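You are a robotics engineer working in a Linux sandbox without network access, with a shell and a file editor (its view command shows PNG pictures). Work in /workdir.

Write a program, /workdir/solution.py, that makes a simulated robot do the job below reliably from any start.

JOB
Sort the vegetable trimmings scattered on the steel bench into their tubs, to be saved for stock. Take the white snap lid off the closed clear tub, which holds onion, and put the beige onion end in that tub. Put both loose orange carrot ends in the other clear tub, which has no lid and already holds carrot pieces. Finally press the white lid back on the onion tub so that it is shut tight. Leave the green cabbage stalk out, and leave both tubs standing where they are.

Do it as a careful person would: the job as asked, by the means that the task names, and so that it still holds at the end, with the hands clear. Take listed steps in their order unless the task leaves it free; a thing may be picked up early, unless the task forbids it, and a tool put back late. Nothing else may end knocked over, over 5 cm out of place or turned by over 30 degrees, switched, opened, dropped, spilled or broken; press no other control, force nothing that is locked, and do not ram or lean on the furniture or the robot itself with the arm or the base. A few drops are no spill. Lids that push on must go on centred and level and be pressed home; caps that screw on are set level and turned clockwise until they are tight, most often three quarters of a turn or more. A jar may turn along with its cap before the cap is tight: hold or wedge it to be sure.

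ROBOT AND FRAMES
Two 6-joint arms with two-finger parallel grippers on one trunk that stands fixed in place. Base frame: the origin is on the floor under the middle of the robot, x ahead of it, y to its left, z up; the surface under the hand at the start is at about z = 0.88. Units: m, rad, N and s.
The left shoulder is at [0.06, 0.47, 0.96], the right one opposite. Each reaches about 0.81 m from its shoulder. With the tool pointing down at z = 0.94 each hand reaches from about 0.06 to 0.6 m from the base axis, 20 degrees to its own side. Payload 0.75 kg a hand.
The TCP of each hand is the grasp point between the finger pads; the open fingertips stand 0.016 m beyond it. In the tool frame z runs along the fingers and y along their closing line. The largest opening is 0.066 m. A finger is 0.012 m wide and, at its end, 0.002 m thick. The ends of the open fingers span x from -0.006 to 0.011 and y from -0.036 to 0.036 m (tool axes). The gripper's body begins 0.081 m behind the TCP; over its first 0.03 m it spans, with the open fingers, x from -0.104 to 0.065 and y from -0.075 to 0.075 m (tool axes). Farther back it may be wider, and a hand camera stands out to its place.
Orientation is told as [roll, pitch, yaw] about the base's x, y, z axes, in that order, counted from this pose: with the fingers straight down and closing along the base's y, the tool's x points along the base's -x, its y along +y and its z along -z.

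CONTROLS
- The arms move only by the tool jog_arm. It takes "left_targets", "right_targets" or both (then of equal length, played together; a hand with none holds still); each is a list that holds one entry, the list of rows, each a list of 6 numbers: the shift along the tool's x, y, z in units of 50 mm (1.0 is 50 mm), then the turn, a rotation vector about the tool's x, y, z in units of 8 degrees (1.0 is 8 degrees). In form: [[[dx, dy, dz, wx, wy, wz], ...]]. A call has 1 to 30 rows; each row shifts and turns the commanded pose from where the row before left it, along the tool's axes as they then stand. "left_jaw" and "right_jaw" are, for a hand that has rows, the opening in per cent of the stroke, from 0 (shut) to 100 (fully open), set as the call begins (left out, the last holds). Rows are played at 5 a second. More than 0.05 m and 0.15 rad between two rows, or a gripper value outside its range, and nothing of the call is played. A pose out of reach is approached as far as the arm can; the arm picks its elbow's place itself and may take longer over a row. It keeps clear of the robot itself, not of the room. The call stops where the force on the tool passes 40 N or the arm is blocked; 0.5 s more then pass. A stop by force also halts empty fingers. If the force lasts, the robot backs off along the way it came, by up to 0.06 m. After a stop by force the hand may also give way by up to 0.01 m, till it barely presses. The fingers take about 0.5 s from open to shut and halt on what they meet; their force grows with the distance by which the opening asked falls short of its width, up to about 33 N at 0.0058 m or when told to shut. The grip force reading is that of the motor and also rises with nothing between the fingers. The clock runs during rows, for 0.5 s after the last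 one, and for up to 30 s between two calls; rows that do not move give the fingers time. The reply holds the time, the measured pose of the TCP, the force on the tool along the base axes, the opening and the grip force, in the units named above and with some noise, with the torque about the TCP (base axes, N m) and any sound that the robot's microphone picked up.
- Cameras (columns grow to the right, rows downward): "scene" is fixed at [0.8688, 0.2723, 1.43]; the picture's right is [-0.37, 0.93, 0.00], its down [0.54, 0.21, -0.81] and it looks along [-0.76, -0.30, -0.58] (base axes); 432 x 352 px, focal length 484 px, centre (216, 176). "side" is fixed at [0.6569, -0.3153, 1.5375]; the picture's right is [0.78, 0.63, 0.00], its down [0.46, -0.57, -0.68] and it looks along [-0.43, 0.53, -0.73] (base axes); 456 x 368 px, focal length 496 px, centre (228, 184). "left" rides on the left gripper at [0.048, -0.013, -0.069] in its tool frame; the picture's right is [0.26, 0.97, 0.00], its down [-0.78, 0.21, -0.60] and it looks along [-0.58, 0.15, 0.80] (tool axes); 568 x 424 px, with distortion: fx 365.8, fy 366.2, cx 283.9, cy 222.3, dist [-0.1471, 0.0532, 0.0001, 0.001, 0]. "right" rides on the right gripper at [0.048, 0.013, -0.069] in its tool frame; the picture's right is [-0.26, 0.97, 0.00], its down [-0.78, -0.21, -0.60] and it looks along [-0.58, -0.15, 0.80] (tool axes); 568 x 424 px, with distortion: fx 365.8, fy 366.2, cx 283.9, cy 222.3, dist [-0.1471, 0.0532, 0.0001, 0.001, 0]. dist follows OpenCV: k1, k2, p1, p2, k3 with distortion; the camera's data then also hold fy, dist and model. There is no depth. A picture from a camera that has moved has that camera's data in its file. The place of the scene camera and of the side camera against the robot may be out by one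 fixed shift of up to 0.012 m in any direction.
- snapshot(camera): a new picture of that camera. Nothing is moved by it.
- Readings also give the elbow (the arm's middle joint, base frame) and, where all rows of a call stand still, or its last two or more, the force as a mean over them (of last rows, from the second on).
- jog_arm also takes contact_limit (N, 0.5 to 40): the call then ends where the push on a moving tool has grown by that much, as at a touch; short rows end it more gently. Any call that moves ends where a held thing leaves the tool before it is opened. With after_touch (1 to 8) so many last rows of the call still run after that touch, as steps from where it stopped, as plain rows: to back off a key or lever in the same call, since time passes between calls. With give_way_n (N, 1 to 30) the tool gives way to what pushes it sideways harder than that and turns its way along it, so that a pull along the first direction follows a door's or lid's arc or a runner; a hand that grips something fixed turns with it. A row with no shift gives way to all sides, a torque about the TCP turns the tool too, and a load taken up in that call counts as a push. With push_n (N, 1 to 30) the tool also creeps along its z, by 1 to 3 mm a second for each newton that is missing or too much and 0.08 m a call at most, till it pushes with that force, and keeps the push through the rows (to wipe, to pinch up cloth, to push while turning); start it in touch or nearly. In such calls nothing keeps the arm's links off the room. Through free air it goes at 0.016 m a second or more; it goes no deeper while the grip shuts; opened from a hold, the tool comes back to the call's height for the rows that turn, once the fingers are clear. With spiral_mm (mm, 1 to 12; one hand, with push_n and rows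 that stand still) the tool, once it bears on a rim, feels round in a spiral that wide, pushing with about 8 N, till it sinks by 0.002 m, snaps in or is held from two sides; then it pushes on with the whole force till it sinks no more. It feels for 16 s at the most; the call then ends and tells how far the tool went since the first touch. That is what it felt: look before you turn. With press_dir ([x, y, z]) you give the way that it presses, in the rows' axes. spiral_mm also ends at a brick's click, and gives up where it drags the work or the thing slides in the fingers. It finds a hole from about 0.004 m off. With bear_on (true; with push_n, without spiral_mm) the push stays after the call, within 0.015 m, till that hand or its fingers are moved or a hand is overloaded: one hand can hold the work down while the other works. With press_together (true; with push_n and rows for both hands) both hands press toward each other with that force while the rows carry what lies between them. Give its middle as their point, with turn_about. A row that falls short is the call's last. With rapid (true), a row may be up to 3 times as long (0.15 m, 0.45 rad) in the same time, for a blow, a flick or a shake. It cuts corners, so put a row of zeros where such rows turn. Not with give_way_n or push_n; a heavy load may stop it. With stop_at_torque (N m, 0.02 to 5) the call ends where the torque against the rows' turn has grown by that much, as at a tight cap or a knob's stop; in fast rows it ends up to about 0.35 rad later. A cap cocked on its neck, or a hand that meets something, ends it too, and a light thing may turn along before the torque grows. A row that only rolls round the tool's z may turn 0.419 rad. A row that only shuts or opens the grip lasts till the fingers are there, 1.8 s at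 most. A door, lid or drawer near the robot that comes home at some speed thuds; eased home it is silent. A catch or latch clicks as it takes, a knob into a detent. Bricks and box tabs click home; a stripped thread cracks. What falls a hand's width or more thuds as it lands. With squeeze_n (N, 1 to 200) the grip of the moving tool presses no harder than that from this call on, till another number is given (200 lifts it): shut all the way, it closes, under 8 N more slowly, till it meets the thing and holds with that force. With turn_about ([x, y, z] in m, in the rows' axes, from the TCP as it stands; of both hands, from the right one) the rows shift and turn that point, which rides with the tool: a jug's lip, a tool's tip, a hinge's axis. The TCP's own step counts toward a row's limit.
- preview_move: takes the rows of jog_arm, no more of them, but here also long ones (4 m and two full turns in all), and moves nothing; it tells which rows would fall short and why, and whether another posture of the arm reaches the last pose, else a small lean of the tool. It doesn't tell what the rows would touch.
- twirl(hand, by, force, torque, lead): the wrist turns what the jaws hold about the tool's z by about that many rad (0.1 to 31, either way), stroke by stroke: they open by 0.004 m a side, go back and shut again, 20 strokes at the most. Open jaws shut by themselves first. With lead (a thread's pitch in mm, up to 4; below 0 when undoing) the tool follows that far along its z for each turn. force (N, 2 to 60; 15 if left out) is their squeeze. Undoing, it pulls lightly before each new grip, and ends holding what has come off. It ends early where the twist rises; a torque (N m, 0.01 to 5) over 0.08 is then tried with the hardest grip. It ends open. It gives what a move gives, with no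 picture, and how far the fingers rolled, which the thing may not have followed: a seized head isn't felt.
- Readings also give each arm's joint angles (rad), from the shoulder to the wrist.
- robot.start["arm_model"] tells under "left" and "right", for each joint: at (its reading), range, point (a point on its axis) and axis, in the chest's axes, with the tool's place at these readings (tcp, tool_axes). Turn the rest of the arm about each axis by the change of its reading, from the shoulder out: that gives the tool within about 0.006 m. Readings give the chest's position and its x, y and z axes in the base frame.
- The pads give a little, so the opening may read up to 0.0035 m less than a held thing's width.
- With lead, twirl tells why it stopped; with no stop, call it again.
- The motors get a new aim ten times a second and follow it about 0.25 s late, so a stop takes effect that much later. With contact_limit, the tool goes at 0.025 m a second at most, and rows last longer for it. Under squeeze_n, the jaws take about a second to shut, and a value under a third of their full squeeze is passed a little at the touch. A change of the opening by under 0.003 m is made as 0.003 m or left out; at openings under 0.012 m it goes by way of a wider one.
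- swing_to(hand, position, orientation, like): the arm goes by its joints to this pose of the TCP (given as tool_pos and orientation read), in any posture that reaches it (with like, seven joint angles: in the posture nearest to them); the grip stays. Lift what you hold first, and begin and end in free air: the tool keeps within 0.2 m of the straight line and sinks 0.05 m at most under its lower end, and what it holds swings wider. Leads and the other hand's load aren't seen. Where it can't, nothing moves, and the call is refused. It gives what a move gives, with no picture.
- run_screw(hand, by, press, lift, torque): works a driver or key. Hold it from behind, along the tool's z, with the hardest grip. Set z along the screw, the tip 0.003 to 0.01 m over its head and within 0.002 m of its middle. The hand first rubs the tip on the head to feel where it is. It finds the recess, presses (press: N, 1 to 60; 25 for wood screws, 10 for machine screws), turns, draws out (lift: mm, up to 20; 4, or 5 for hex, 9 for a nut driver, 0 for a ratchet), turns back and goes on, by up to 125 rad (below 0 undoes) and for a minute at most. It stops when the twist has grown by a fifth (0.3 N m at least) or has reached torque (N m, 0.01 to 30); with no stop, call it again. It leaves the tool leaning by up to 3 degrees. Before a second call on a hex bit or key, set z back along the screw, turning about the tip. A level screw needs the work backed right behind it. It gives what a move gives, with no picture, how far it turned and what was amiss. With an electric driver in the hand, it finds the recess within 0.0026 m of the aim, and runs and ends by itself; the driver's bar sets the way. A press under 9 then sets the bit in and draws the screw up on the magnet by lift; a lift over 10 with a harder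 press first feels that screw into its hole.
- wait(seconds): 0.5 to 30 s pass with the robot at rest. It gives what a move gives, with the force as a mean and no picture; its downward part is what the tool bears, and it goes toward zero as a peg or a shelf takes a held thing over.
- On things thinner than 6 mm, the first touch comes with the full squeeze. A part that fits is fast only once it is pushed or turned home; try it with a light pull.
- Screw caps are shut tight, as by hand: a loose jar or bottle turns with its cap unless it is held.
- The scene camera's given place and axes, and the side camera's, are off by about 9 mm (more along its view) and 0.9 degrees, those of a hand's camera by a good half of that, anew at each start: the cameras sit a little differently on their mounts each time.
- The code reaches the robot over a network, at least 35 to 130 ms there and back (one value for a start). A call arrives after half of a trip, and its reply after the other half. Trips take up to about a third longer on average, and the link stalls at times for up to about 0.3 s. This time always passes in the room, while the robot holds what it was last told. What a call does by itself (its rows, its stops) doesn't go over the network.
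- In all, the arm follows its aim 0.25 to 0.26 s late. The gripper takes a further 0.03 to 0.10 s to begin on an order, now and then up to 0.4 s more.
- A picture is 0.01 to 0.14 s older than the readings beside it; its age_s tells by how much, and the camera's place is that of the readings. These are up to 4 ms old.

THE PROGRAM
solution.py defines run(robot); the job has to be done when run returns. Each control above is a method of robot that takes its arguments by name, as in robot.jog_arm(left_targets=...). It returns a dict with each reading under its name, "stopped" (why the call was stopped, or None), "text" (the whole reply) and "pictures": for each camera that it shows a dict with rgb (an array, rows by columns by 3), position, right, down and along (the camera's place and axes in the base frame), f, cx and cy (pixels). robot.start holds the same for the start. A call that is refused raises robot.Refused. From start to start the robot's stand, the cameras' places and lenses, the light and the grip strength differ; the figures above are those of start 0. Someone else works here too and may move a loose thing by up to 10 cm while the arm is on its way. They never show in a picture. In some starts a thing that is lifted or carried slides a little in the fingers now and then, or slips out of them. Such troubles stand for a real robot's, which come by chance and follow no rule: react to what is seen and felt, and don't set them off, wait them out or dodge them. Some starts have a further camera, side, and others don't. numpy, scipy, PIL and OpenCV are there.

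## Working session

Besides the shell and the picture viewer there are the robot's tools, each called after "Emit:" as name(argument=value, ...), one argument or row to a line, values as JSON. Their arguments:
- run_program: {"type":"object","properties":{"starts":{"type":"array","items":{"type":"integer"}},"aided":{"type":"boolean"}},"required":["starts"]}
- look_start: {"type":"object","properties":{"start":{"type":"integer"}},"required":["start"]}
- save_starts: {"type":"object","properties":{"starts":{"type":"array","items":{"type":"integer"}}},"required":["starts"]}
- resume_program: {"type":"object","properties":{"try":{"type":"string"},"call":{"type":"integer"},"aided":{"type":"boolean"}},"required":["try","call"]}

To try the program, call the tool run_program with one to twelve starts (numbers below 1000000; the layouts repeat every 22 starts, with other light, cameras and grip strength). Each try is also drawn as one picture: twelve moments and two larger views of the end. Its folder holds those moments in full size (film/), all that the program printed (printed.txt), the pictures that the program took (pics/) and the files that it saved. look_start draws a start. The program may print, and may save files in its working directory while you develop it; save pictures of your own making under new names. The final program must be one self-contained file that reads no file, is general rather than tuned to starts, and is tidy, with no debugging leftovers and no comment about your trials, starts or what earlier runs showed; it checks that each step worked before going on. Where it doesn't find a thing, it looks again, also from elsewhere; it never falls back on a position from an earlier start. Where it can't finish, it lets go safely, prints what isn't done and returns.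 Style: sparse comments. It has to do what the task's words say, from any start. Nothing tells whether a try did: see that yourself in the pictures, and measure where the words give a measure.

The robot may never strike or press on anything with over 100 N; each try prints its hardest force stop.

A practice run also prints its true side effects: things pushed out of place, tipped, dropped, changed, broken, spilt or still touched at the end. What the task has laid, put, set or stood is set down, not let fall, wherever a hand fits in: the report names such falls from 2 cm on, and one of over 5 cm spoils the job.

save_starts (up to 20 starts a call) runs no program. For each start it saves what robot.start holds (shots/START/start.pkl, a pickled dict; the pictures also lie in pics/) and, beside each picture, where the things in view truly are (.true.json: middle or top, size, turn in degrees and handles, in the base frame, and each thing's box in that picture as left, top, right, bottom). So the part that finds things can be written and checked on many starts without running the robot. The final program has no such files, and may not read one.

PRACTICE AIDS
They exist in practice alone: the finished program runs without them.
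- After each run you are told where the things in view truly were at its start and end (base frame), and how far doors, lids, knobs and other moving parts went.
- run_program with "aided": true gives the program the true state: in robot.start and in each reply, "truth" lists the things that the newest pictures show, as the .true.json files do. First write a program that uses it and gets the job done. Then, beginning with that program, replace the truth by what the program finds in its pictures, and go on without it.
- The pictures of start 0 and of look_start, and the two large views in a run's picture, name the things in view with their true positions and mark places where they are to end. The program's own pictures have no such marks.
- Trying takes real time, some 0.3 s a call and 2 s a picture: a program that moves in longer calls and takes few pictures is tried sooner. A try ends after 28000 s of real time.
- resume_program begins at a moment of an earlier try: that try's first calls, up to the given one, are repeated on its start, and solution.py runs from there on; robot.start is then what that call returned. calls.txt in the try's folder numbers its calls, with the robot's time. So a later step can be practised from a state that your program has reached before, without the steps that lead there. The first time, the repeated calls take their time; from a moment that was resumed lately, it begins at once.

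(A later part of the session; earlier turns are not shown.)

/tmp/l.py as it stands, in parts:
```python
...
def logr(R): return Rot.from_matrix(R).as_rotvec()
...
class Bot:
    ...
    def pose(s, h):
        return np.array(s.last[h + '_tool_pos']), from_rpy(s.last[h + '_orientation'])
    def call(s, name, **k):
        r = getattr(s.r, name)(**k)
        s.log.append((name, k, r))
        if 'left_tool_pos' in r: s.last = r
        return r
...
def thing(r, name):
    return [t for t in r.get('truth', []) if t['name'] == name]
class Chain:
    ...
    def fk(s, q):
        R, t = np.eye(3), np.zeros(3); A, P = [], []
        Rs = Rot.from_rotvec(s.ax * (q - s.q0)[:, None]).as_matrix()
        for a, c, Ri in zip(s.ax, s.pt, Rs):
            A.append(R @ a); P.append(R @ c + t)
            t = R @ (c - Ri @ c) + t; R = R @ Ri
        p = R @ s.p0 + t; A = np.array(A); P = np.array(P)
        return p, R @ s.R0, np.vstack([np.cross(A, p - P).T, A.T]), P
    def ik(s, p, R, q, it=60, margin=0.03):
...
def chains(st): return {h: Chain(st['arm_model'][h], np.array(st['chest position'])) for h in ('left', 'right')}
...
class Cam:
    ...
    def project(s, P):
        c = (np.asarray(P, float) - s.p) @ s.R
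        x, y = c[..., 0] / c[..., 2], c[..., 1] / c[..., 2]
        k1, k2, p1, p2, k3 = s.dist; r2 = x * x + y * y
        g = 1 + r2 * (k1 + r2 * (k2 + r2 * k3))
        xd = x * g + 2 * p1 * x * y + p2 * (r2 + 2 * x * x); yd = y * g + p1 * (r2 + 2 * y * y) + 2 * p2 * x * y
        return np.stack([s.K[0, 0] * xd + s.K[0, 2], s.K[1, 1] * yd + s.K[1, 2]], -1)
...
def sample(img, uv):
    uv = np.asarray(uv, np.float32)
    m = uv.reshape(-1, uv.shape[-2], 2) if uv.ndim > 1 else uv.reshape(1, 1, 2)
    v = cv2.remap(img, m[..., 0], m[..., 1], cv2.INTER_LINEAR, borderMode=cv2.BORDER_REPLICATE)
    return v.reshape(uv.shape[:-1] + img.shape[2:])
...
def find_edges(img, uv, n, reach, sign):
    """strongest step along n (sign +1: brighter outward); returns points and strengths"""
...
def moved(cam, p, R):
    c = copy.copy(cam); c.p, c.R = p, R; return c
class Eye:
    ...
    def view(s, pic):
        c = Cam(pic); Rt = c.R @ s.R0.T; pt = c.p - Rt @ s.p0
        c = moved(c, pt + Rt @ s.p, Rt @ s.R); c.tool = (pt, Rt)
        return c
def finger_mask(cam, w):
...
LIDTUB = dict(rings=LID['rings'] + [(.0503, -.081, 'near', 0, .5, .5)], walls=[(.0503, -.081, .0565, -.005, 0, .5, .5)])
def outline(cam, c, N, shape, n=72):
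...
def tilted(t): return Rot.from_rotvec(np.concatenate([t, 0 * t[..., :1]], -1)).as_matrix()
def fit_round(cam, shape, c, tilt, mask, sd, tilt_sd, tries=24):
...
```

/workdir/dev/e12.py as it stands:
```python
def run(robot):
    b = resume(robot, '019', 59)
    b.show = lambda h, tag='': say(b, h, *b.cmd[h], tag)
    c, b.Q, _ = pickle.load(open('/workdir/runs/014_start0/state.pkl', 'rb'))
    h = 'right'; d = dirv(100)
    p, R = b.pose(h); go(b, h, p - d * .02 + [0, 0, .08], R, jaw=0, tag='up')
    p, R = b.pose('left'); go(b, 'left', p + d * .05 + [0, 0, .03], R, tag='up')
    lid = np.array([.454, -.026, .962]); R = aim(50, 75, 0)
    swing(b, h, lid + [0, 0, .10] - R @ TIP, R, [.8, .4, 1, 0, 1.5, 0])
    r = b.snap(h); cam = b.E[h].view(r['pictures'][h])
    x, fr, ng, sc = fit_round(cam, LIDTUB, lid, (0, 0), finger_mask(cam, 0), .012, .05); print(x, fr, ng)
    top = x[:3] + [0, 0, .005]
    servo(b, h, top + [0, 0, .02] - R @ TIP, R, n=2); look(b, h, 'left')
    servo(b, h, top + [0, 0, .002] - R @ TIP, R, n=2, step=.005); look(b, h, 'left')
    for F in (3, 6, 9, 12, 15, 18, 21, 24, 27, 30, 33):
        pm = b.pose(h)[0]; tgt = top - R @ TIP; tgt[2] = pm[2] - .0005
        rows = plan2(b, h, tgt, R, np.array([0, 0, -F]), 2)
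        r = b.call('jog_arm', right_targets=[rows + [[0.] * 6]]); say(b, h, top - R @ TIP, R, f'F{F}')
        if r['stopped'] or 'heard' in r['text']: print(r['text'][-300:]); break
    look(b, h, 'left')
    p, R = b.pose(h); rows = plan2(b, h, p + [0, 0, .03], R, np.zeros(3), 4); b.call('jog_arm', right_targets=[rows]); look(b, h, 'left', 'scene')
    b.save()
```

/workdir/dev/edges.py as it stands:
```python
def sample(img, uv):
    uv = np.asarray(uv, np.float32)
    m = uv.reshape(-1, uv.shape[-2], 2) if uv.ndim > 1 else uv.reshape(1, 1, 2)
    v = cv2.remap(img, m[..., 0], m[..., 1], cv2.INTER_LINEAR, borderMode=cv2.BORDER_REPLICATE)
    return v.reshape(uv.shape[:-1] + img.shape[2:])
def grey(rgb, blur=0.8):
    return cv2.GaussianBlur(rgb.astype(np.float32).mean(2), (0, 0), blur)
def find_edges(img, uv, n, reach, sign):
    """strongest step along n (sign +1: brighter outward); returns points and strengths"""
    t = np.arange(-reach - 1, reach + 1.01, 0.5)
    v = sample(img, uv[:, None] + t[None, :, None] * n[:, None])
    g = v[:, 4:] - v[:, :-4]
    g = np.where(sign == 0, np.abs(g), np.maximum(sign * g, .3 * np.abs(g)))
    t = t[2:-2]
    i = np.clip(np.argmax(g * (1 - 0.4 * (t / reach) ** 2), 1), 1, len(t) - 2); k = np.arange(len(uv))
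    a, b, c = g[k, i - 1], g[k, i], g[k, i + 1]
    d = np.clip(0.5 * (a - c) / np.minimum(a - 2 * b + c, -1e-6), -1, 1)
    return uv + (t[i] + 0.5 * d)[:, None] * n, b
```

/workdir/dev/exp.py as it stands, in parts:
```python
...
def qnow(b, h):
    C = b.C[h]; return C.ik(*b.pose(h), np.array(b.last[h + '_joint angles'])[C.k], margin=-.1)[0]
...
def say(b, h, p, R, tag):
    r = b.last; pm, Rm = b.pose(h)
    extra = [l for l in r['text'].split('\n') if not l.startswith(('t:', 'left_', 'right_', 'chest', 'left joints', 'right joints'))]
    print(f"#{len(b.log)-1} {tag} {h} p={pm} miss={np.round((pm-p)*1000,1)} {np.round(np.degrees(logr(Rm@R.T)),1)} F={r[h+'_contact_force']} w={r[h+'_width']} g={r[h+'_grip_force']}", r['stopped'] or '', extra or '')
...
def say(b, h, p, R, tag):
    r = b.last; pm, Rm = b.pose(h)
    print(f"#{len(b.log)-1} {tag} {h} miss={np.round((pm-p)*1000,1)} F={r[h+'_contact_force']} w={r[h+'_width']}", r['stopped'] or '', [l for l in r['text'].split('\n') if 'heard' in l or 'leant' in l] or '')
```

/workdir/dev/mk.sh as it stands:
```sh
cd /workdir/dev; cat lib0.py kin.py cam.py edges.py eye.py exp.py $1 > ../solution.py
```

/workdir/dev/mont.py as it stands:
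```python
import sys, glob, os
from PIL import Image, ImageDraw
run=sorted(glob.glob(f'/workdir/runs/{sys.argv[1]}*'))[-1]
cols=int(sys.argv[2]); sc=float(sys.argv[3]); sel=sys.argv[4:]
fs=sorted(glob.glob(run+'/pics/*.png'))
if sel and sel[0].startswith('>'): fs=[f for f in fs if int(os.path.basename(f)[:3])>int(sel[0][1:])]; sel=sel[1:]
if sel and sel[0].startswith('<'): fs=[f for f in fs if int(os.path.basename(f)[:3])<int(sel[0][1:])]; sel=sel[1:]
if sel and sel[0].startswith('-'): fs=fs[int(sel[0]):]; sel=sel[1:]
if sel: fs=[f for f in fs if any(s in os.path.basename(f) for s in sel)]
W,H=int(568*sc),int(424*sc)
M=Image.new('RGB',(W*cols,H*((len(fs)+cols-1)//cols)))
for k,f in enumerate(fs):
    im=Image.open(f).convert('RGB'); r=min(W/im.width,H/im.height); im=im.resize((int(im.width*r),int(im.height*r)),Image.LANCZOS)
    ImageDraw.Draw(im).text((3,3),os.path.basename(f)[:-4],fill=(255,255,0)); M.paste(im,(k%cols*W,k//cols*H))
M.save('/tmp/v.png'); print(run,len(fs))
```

```bash
cd /workdir/dev && cat >> exp.py <<'EOF'
def glide(b, h, p, R, seed, jaw=None):
    C = b.C[h]; q0 = qnow(b, h); q1, e = C.ik(p, R, seed); n = 1
    while True:
        T = [C.fk(q0 + (q1 - q0) * i / n)[:2] for i in range(n + 1)]
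        if all(np.linalg.norm(u[0] - v[0]) < .03 and np.linalg.norm(logr(u[1].T @ v[1])) < .12 for u, v in zip(T, T[1:])): break
        n += 1
    rows = []
    for t in T[1:]: rows += b.rows(h, *t, step=.045, turn=.14); b.cmd[h] = t
    print('   glide', q0, q1, e, len(rows), min(t[0][2] for t in T))
    while rows:
        r = b.call('jog_arm', **{h + '_targets': [rows[:30]]}, **({} if jaw is None else {h + '_jaw': jaw})); rows = rows[30:]
        if r['stopped']: b.cmd[h] = b.pose(h); break
    say(b, h, p, R, 'glide')
EOF
sed -i 's/    swing(b, h, lid + \[0, 0, .10\] - R @ TIP, R, \[.8, .4, 1, 0, 1.5, 0\])/    glide(b, h, lid + [0, 0, .10] - R @ TIP, R, [.8, .4, 1, 0, 1.5, 0])/; s/p + d \* .05 + \[0, 0, .03\], R, tag/p + d * .08 + [-.03, 0, .03], R, tag/' e12.py; sh mk.sh e12.py; python3 - <<'EOF'
import pickle,numpy as np
st=pickle.load(open('/workdir/shots/0/start.pkl','rb'))
for h in ('left','right'):
    for k,v in st['arm_model'][h].items(): print(h,k,np.round(v,3).tolist())
EOF
```

```text
left at [0.863, 0.092, 0.0, 1.155, 0.0, 1.906, 0.863]
left range [[-3.054, 3.054], [-1.815, 1.222], [0.0, 0.0], [0.035, 3.107], [-3.054, 3.054], [-1.833, 2.199], [-3.054, 3.054]]
left point [[0.06, 0.47, -0.048], [0.06, 0.47, 0.0], [0.06, 0.47, 0.0], [0.116, 0.404, 0.293], [0.24, 0.26, 0.357], [0.301, 0.188, 0.389], [0.301, 0.189, 0.284]]
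left axis [[0.0, 0.0, -1.0], [0.76, 0.65, 0.0], [0.0, 0.0, 0.0], [0.76, 0.65, 0.0], [-0.616, 0.72, -0.318], [0.76, 0.65, -0.0], [0.007, -0.008, 1.0]]Traceback (most recent call last):
  File "<stdin>", line 4, in <module>
    return _wrapfunc(a, 'round', decimals=decimals, out=out)
    return _wrapit(obj, method, *args, **kwds)
    result = getattr(arr, method)(*args, **kwds)
numpy._core._exceptions._UFuncOutputCastingError: Cannot cast ufunc 'multiply' output from dtype('float64') to dtype('bool') with casting rule 'same_kind'
```

Emit:
resume_program(
  try="019_start0",
  call=59,
  aided=true,
)

```text
start 0: the program ran to its end; ended at 65 s after 23 calls; force stops 0; side effects: none; picture: runs/021_start0/film.png
truly, at the start (base frame, m): food tub middle [0.45, -0.02, 0.921], turned 90.0 degrees; onion end middle [0.349, 0.059, 0.89], turned 90.0 degrees; carrot end middle [0.352, 0.153, 0.889], turned 91.0 degrees; food tub middle [0.45, 0.24, 0.921], turned 90.0 degrees; carrot end middle [0.455, 0.11, 0.888], turned 91.0 degrees; food tub lid middle [0.45, -0.02, 0.961], turned 90.0 degrees; old carrot piece middle [0.437, 0.238, 0.892], turned 101.0 degrees; ramekin middle [0.41, -0.16, 0.9], turned 90.0 degrees; peeled onion half middle [0.424, -0.02, 0.895], turned 90.0 degrees; old carrot piece middle [0.469, 0.246, 0.893], turned 101.0 degrees; cabbage stalk middle [0.371, 0.36, 0.89], turned 90.0 degrees; peeled onion half middle [0.463, -0.043, 0.895], turned 90.0 degrees; peeled onion half middle [0.463, 0.002, 0.895], turned 90.0 degrees; table spoon middle [0.623, 0.25, 0.885], turned -179.0 degrees; fork middle [0.627, 0.205, 0.885], turned 178.0 degrees; table spoon middle [0.621, 0.34, 0.885], turned -177.0 degrees
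truly, at the end (base frame, m): food tub middle [0.451, -0.028, 0.921], turned 88.0 degrees; onion end middle [0.349, 0.059, 0.89], turned 90.0 degrees; carrot end middle [0.352, 0.153, 0.889], turned 91.0 degrees; food tub middle [0.45, 0.243, 0.921], turned 90.0 degrees; carrot end middle [0.455, 0.11, 0.888], turned 91.0 degrees; food tub lid middle [0.451, -0.028, 0.961], turned 88.0 degrees; peeled onion half middle [0.464, -0.012, 0.895], turned 81.0 degrees; peeled onion half middle [0.425, -0.031, 0.895], turned 74.0 degrees; peeled onion half middle [0.46, -0.053, 0.895], turned 95.0 degrees; ramekin middle [0.41, -0.16, 0.9], turned 90.0 degrees; old carrot piece middle [0.437, 0.241, 0.892], turned 101.0 degrees; old carrot piece middle [0.468, 0.248, 0.893], turned 101.0 degrees; cabbage stalk middle [0.371, 0.36, 0.89], turned 90.0 degrees; fork middle [0.627, 0.205, 0.885], turned 178.0 degrees; water glass middle [0.725, 0.122, 0.938], turned 90.0 degrees; dinner plate middle [0.65, -0.26, 0.892], turned 90.0 degrees
#60 up right miss=[ 0.2 -0.4 -7.7] F=[-1.8, 0.2, -8.6] w=0.0  
#61 up left miss=[ 1.  -1.8 -1.4] F=[16.0, -6.4, 1.4] w=0.0657  
   glide [ 0.2939  0.5071  1.4036  1.4361  1.4021 -0.2971] [ 0.8425  0.7195  0.4649  0.0075  1.6952 -0.0289] 0.019434816466488487 15 1.027969770087157
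#62 glide right miss=[-12.2 -16.1 -21. ] F=[-20.7, -23.7, -13.6] w=0.0  
[ 0.4524 -0.0183  0.9615  0.0345  0.0034] 1.0 34
#65 servo [2.9 9. ] right miss=[-1.1 -2.2 -8.7] F=[22.8, 26.5, 5.5] w=0.0  
    truth [('tub', [0.453, -0.026, 0.921], 0), ('tub lid', [0.454, -0.026, 0.962], 0)]
#69 servo [1.8 8.8] right miss=[2.4 0.9 8.4] F=[-21.7, -25.5, -9.2] w=0.0  
    truth [('tub', [0.453, -0.026, 0.921], 0), ('tub lid', [0.454, -0.026, 0.962], 0)]
#72 F3 right miss=[-0.5 -0.3  5.8] F=[-6.3, -8.9, -1.2] w=0.0  
#73 F6 right miss=[-1.7 -0.9  2.3] F=[21.8, 25.4, 10.5] w=0.0  
#74 F9 right miss=[-1.9 -1.1  2.1] F=[21.9, 22.7, 15.1] w=0.0  
#75 F12 right miss=[-2.  -1.5  1.3] F=[15.7, 16.8, 22.6] w=0.0  
#76 F15 right miss=[-2.  -1.6  0.6] F=[17.7, 20.9, 29.8] w=0.0  ['heard: snap']

right_joint angles: [0.855, 0.738, 0.0, 0.717, 0.003, 1.429, -0.019]
right_elbow: [0.2209, -0.284, 1.142]
right joints allow a turn about the tool's z of: [2.967, -2.967]
chest position: [-0.0002, 0.0, 0.9601]
chest axes: [[1.0, 0.0, 0.0003], [0.0, 1.0, -0.0001], [-0.0003, 0.0001, 1.0]]
heard: snap
    truth [('tub', [0.452, -0.026, 0.921], 0), ('tub lid', [0.452, -0.026, 0.961], 0)]
    truth [('tub', [0.451, -0.028, 0.921], 0), ('tub lid', [0.451, -0.028, 0.961], 0)]
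```

```bash
cd /workdir && ls runs/ runs/019_start0/pics runs/018_start1/pics && cd dev && python3 mont.py 019 3 1.0 -9
```

```text
runs/:
003_start0
004_start0
005_start0
006_start0
007_start0
008_start0
009_start0
010_start0
011_start0
012_start0
013_start0
014_start0
015_start0
016_start0
017_start0
018_start0
018_start1
018_start2
018_start3
019_start0
020_start0
021_start0

runs/018_start1/pics:
000_left.json
000_left.png
000_right.json
000_right.png
000_scene.json
000_scene.png
000_side.json
000_side.png
003_left.json
003_left.png
005_left.json
005_left.png
008_left.json
008_left.png
010_left.json
010_left.png
012_left.json
012_left.png
015_left.json
015_left.png
017_left.json
017_left.png
019_left.json
019_left.png
023_right.json
023_right.png
025_right.json
025_right.png
027_right.json
027_right.png
030_right.json
030_right.png
032_right.json
032_right.png
034_right.json
034_right.png
037_right.json
037_right.png
039_right.json
039_right.png

runs/019_start0/pics:
042_right.json
042_right.png
045_right.json
045_right.png
047_right.json
047_right.png
049_right.json
049_right.png
050_left.json
050_left.png
052_left.json
052_left.png
056_right.json
056_right.png
059_right.json
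059_right.png
060_left.json
060_left.png
064_right.json
064_right.png
065_left.json
065_left.png
067_right.json
067_right.png
069_right.json
069_right.png
070_left.json
070_left.png
/workdir/runs/019_start0 9
```

View /tmp/v.png

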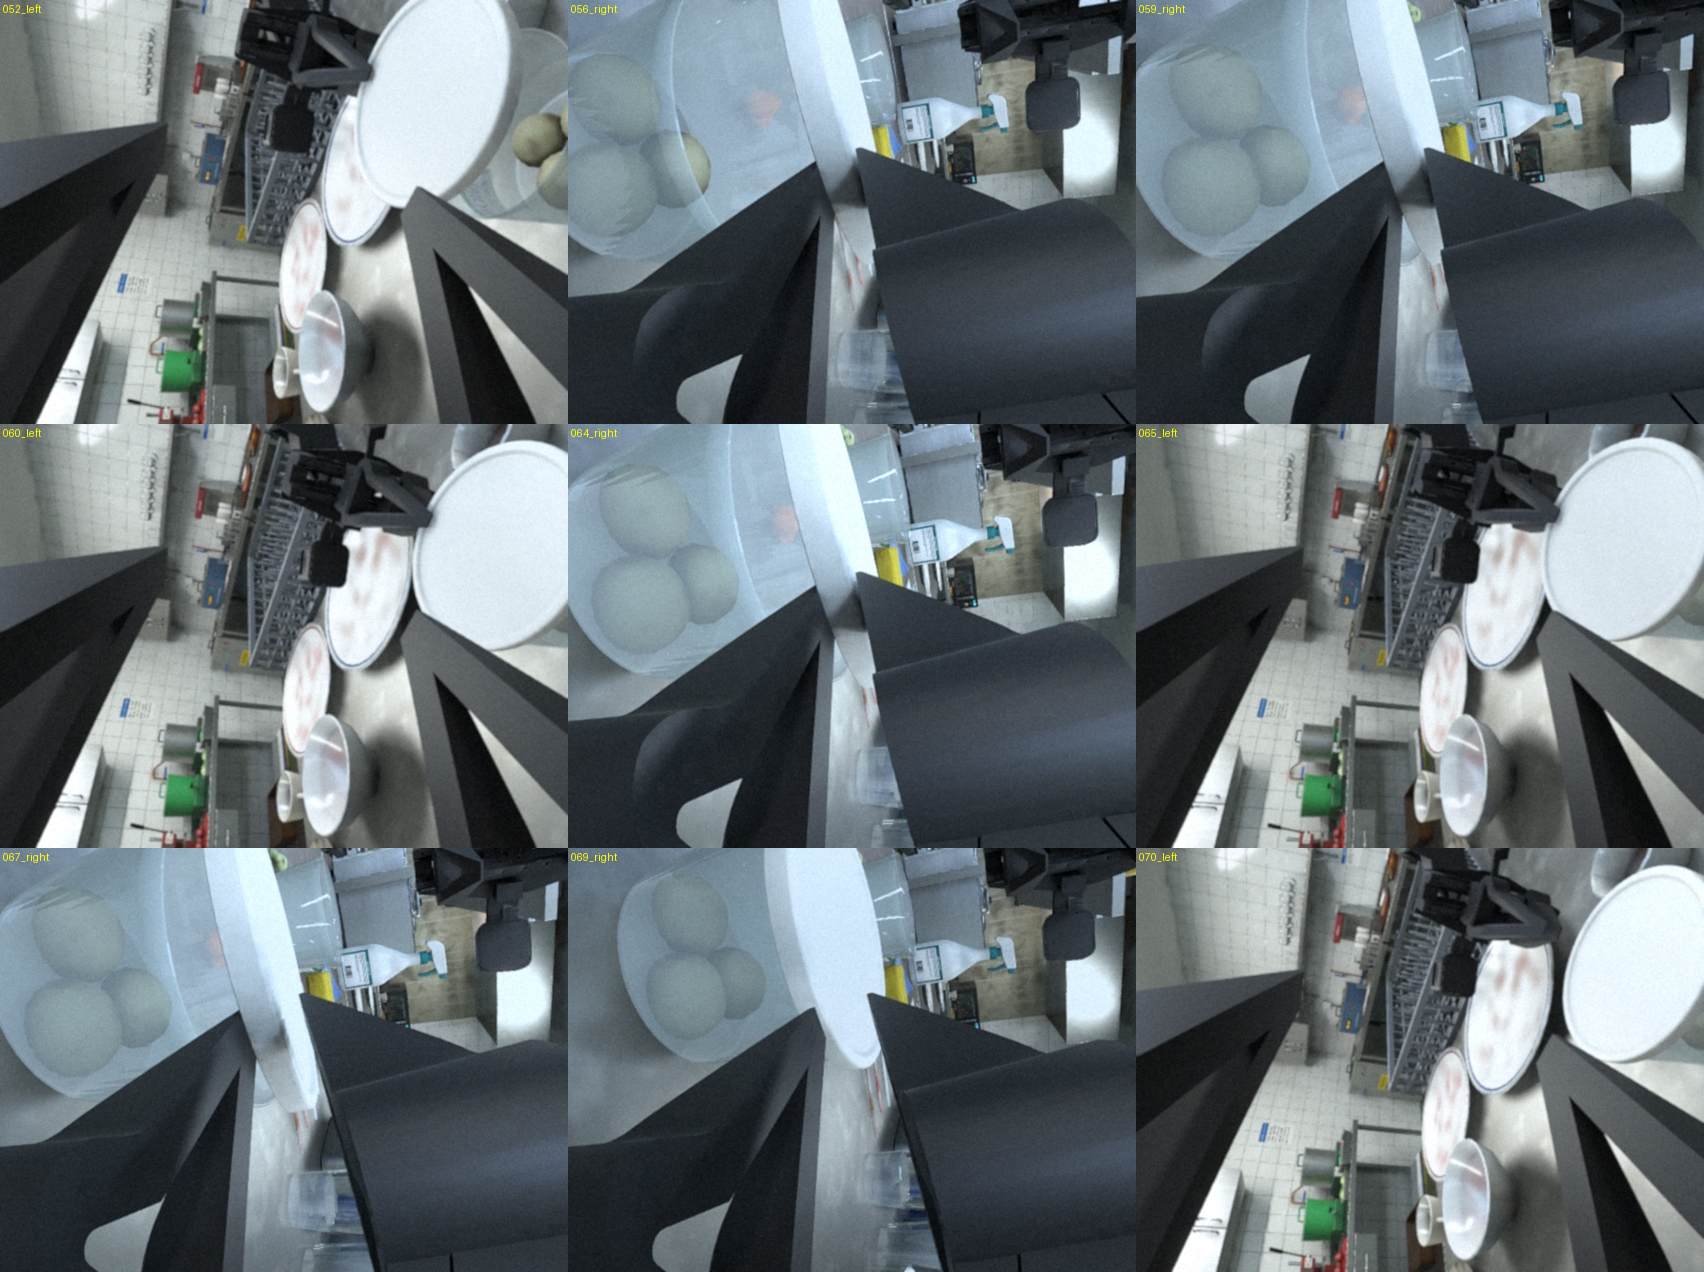

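```bash
cd /workdir/dev && python3 mont.py 018_start1 3 1.0 003_left 005_left 008_left 010_left 012_left 015_left 023_right 025_right 032_right
```

```text
/workdir/runs/018_start1 9
```

View /tmp/v.png

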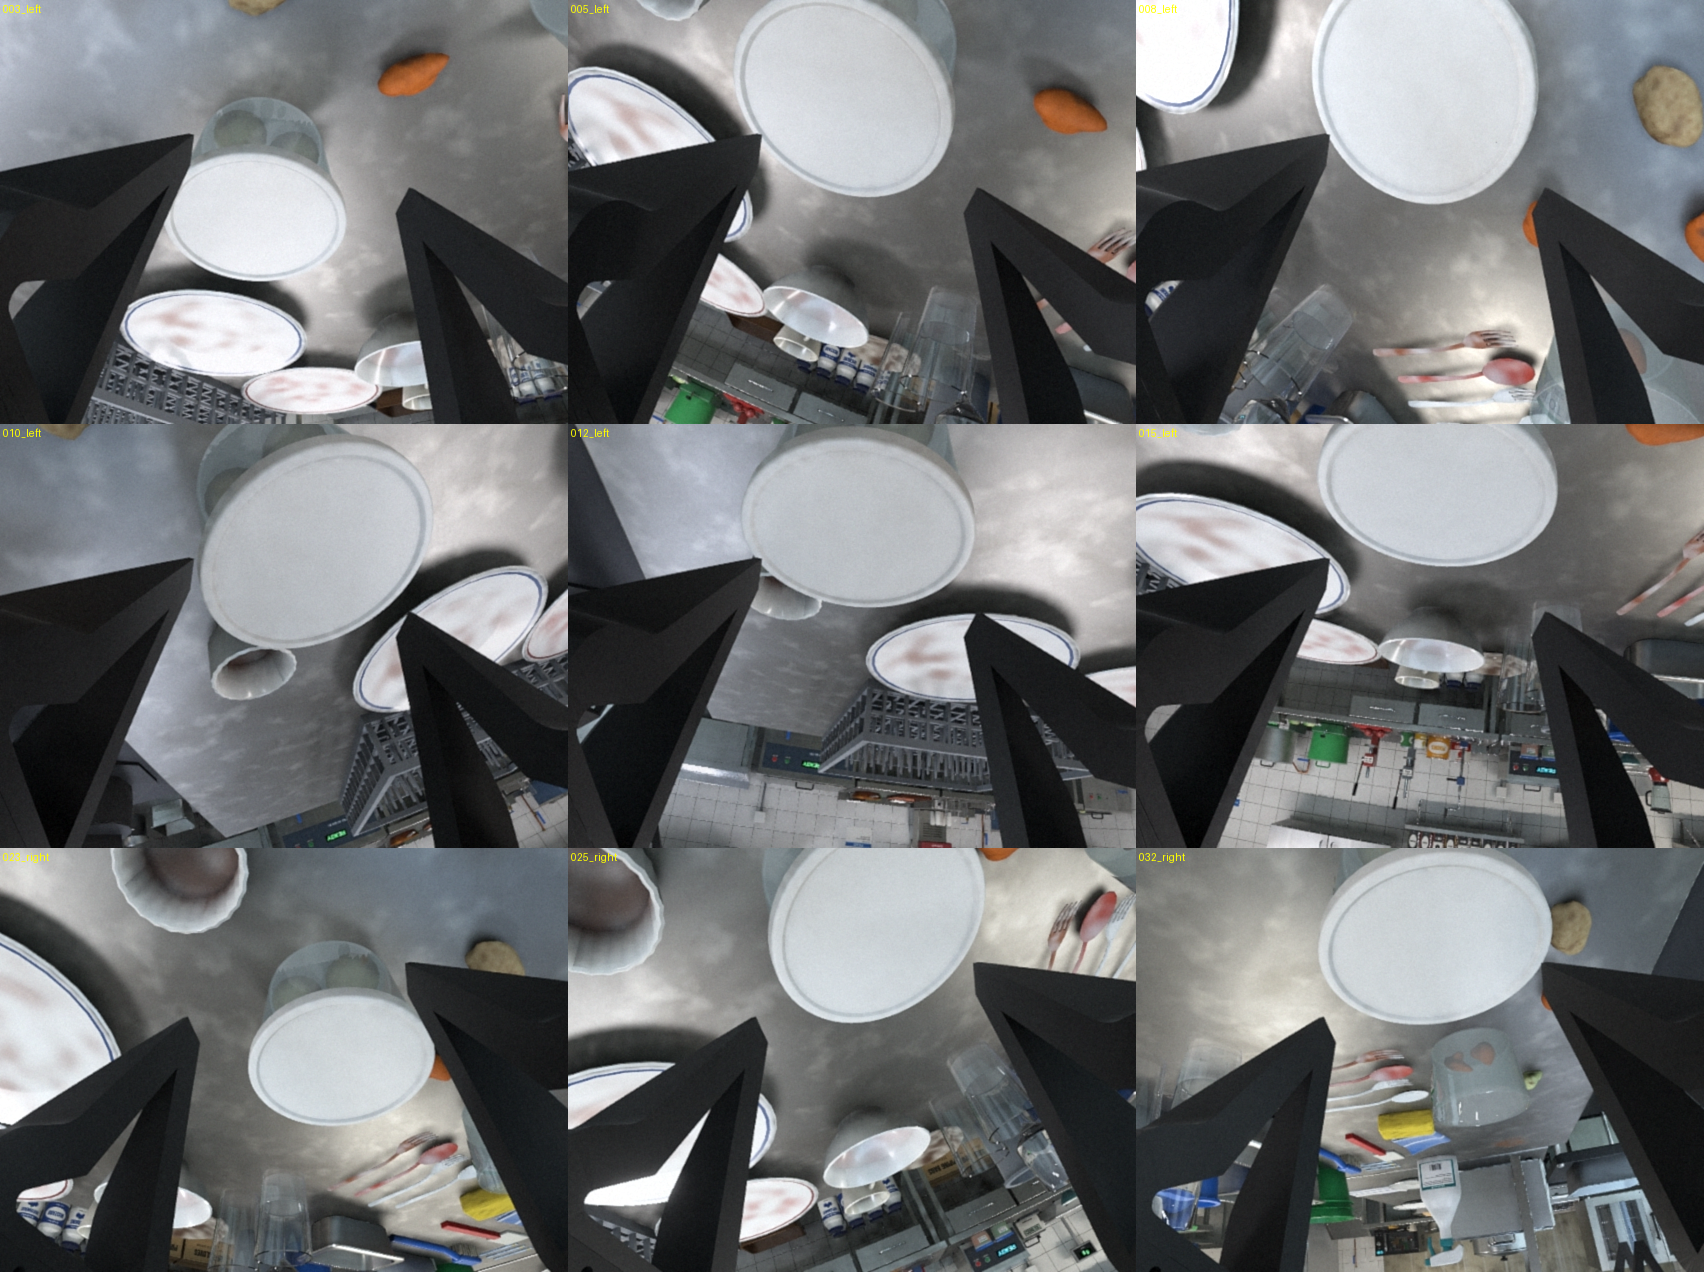

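```bash
cd /workdir/dev && cat > /tmp/t7.py <<'EOF'
exec(open('/tmp/l.py').read())
import sys
from multiprocessing import Pool
def work(run):
    L=pickle.load(open(f'/workdir/runs/{run}/log.pkl','rb')); st=L[0][2]; C=chains(st); E={h:Eye(h,st['pictures'][h],st) for h in C}
    out=[]; last=st
    for name,k,r in L[1:]:
        if 'left_tool_pos' in r: last=r
        if name=='snapshot' and k['camera'] in C:
            h=k['camera']; cam=E[h].view(r['pictures'][h]); t=thing(r,'food tub lid')
            if not t: continue
            c=np.array(t[0]['centre']); pt,Rt=cam.tool; m=finger_mask(cam,last[h+'_width'])
            x,fr,ng,sc=fit_round(cam,LIDTUB,c,(0,0),m,.015,.07)
            if fr<.5: continue
            q=C[h].ik(pt,Rt,np.array(last[h+'_joint angles'])[C[h].k],margin=-.1)[0]
            sharp=cv2.GaussianBlur(np.log(cam.rgb.astype(np.float32).mean(2)+20),(0,0),.8)
            free=cv2.erode((m==0).astype(np.uint8),np.ones((5,5)),borderValue=0,borderType=cv2.BORDER_CONSTANT).astype(np.float32)
            P,uv,n,A=outline(cam,x[:3],tilted(x[3:]),LIDTUB)
            e,kk=find_edges(sharp,uv,n,3,A[:,:1]*0); ok=(sample(free,uv)>.99)&(kk>.02)&(A[:,2]>0)
            kind=np.where(P[:,2]>.0048,0,np.where(np.abs(P[:,2]+.005)<1e-6,1,np.where(P[:,2]<-.0809,2,3)))
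            cam.rgb=None
            out.append(dict(h=h,q=q,cam=cam,cp=E[h].p,cR=E[h].R,P=P[ok],e=e[ok],n=n[ok],kind=kind[ok],c=c,x=x))
    return run,C,out
if __name__=='__main__':
    R=Pool(2).map(work,[f'018_start{i}' for i in range(4)]); pickle.dump(R,open('/tmp/cal2.pkl','wb'))
    S=[(C[h],[o for o in out if o['h']==h]) for run,C,out in R for h in C]
    def f(X,det=False):
        g=X[:8]*.003; r=[]; K=[]
        for i,(C,O) in enumerate(S):
            x=X[8+6*i:14+6*i]*.03
            for o in O:
                p,Rr=C.fk(o['q']+x)[:2]; cam=moved(o['cam'],p+Rr@o['cp'],Rr@o['cR']); P=o['P'].copy(); k=o['kind']
                t=(P[:,2]+.081)/.076
                dr=np.choose(k,[g[0],g[1],g[2],g[3]*(1-t)+g[4]*t]); dh=np.choose(k,[g[5],g[6],g[7],0])
                P[:,:2]*=(1+dr/np.hypot(P[:,0],P[:,1]))[:,None]; P[:,2]+=dh
                r+=list(((cam.project(o['c']+P)-o['e'])*o['n']).sum(1)/2); K+=list(k)
        return (np.array(r)*2,np.array(K)) if det else np.r_[r,X]
    X=least_squares(f,np.zeros(8+6*len(S)),loss='soft_l1').x
    print((X[:8]*3).round(2)); r,K=f(X,True)
    for k in range(4): print(k,(K==k).sum(),np.median(np.abs(r[K==k])),np.median(r[K==k]))
    print(np.degrees(X[8:].reshape(-1,6)*.03).round(1))
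EOF
time python3 /tmp/t7.py
```

```text
[-1.04 -1.35 -0.6  -1.17 -0.78  1.02  2.31  3.61]
0 2398 0.4940015104387834 -0.06715741900342528
1 980 0.8726146530987496 -0.23653766216592398
2 859 0.49453220269643927 0.04493977378506586
3 612 1.0652055686462611 -0.07814579455516094
[[ 1.5  0.4 -0.4 -3.7 -0.8 -3.2]
 [ 0.2  0.6 -1.2 -1.5  1.6  0. ]
 [ 0.6  0.1 -0.1 -1.7 -0.3 -0. ]
 [ 1.   0.2 -0.3 -2.7 -0.3  1.3]
 [ 0.2  0.9 -1.3 -1.7  1.8  1.9]
 [ 0.2  0.4 -0.7 -0.9  0.8  1.7]
 [-0.1 -0.7  0.8  0.6 -0.9 -3. ]
 [-0.1 -0.5  0.6  0.7 -1.   1.7]]
real	0m11.098s
user	0m15.827s
sys	0m0.619s
```

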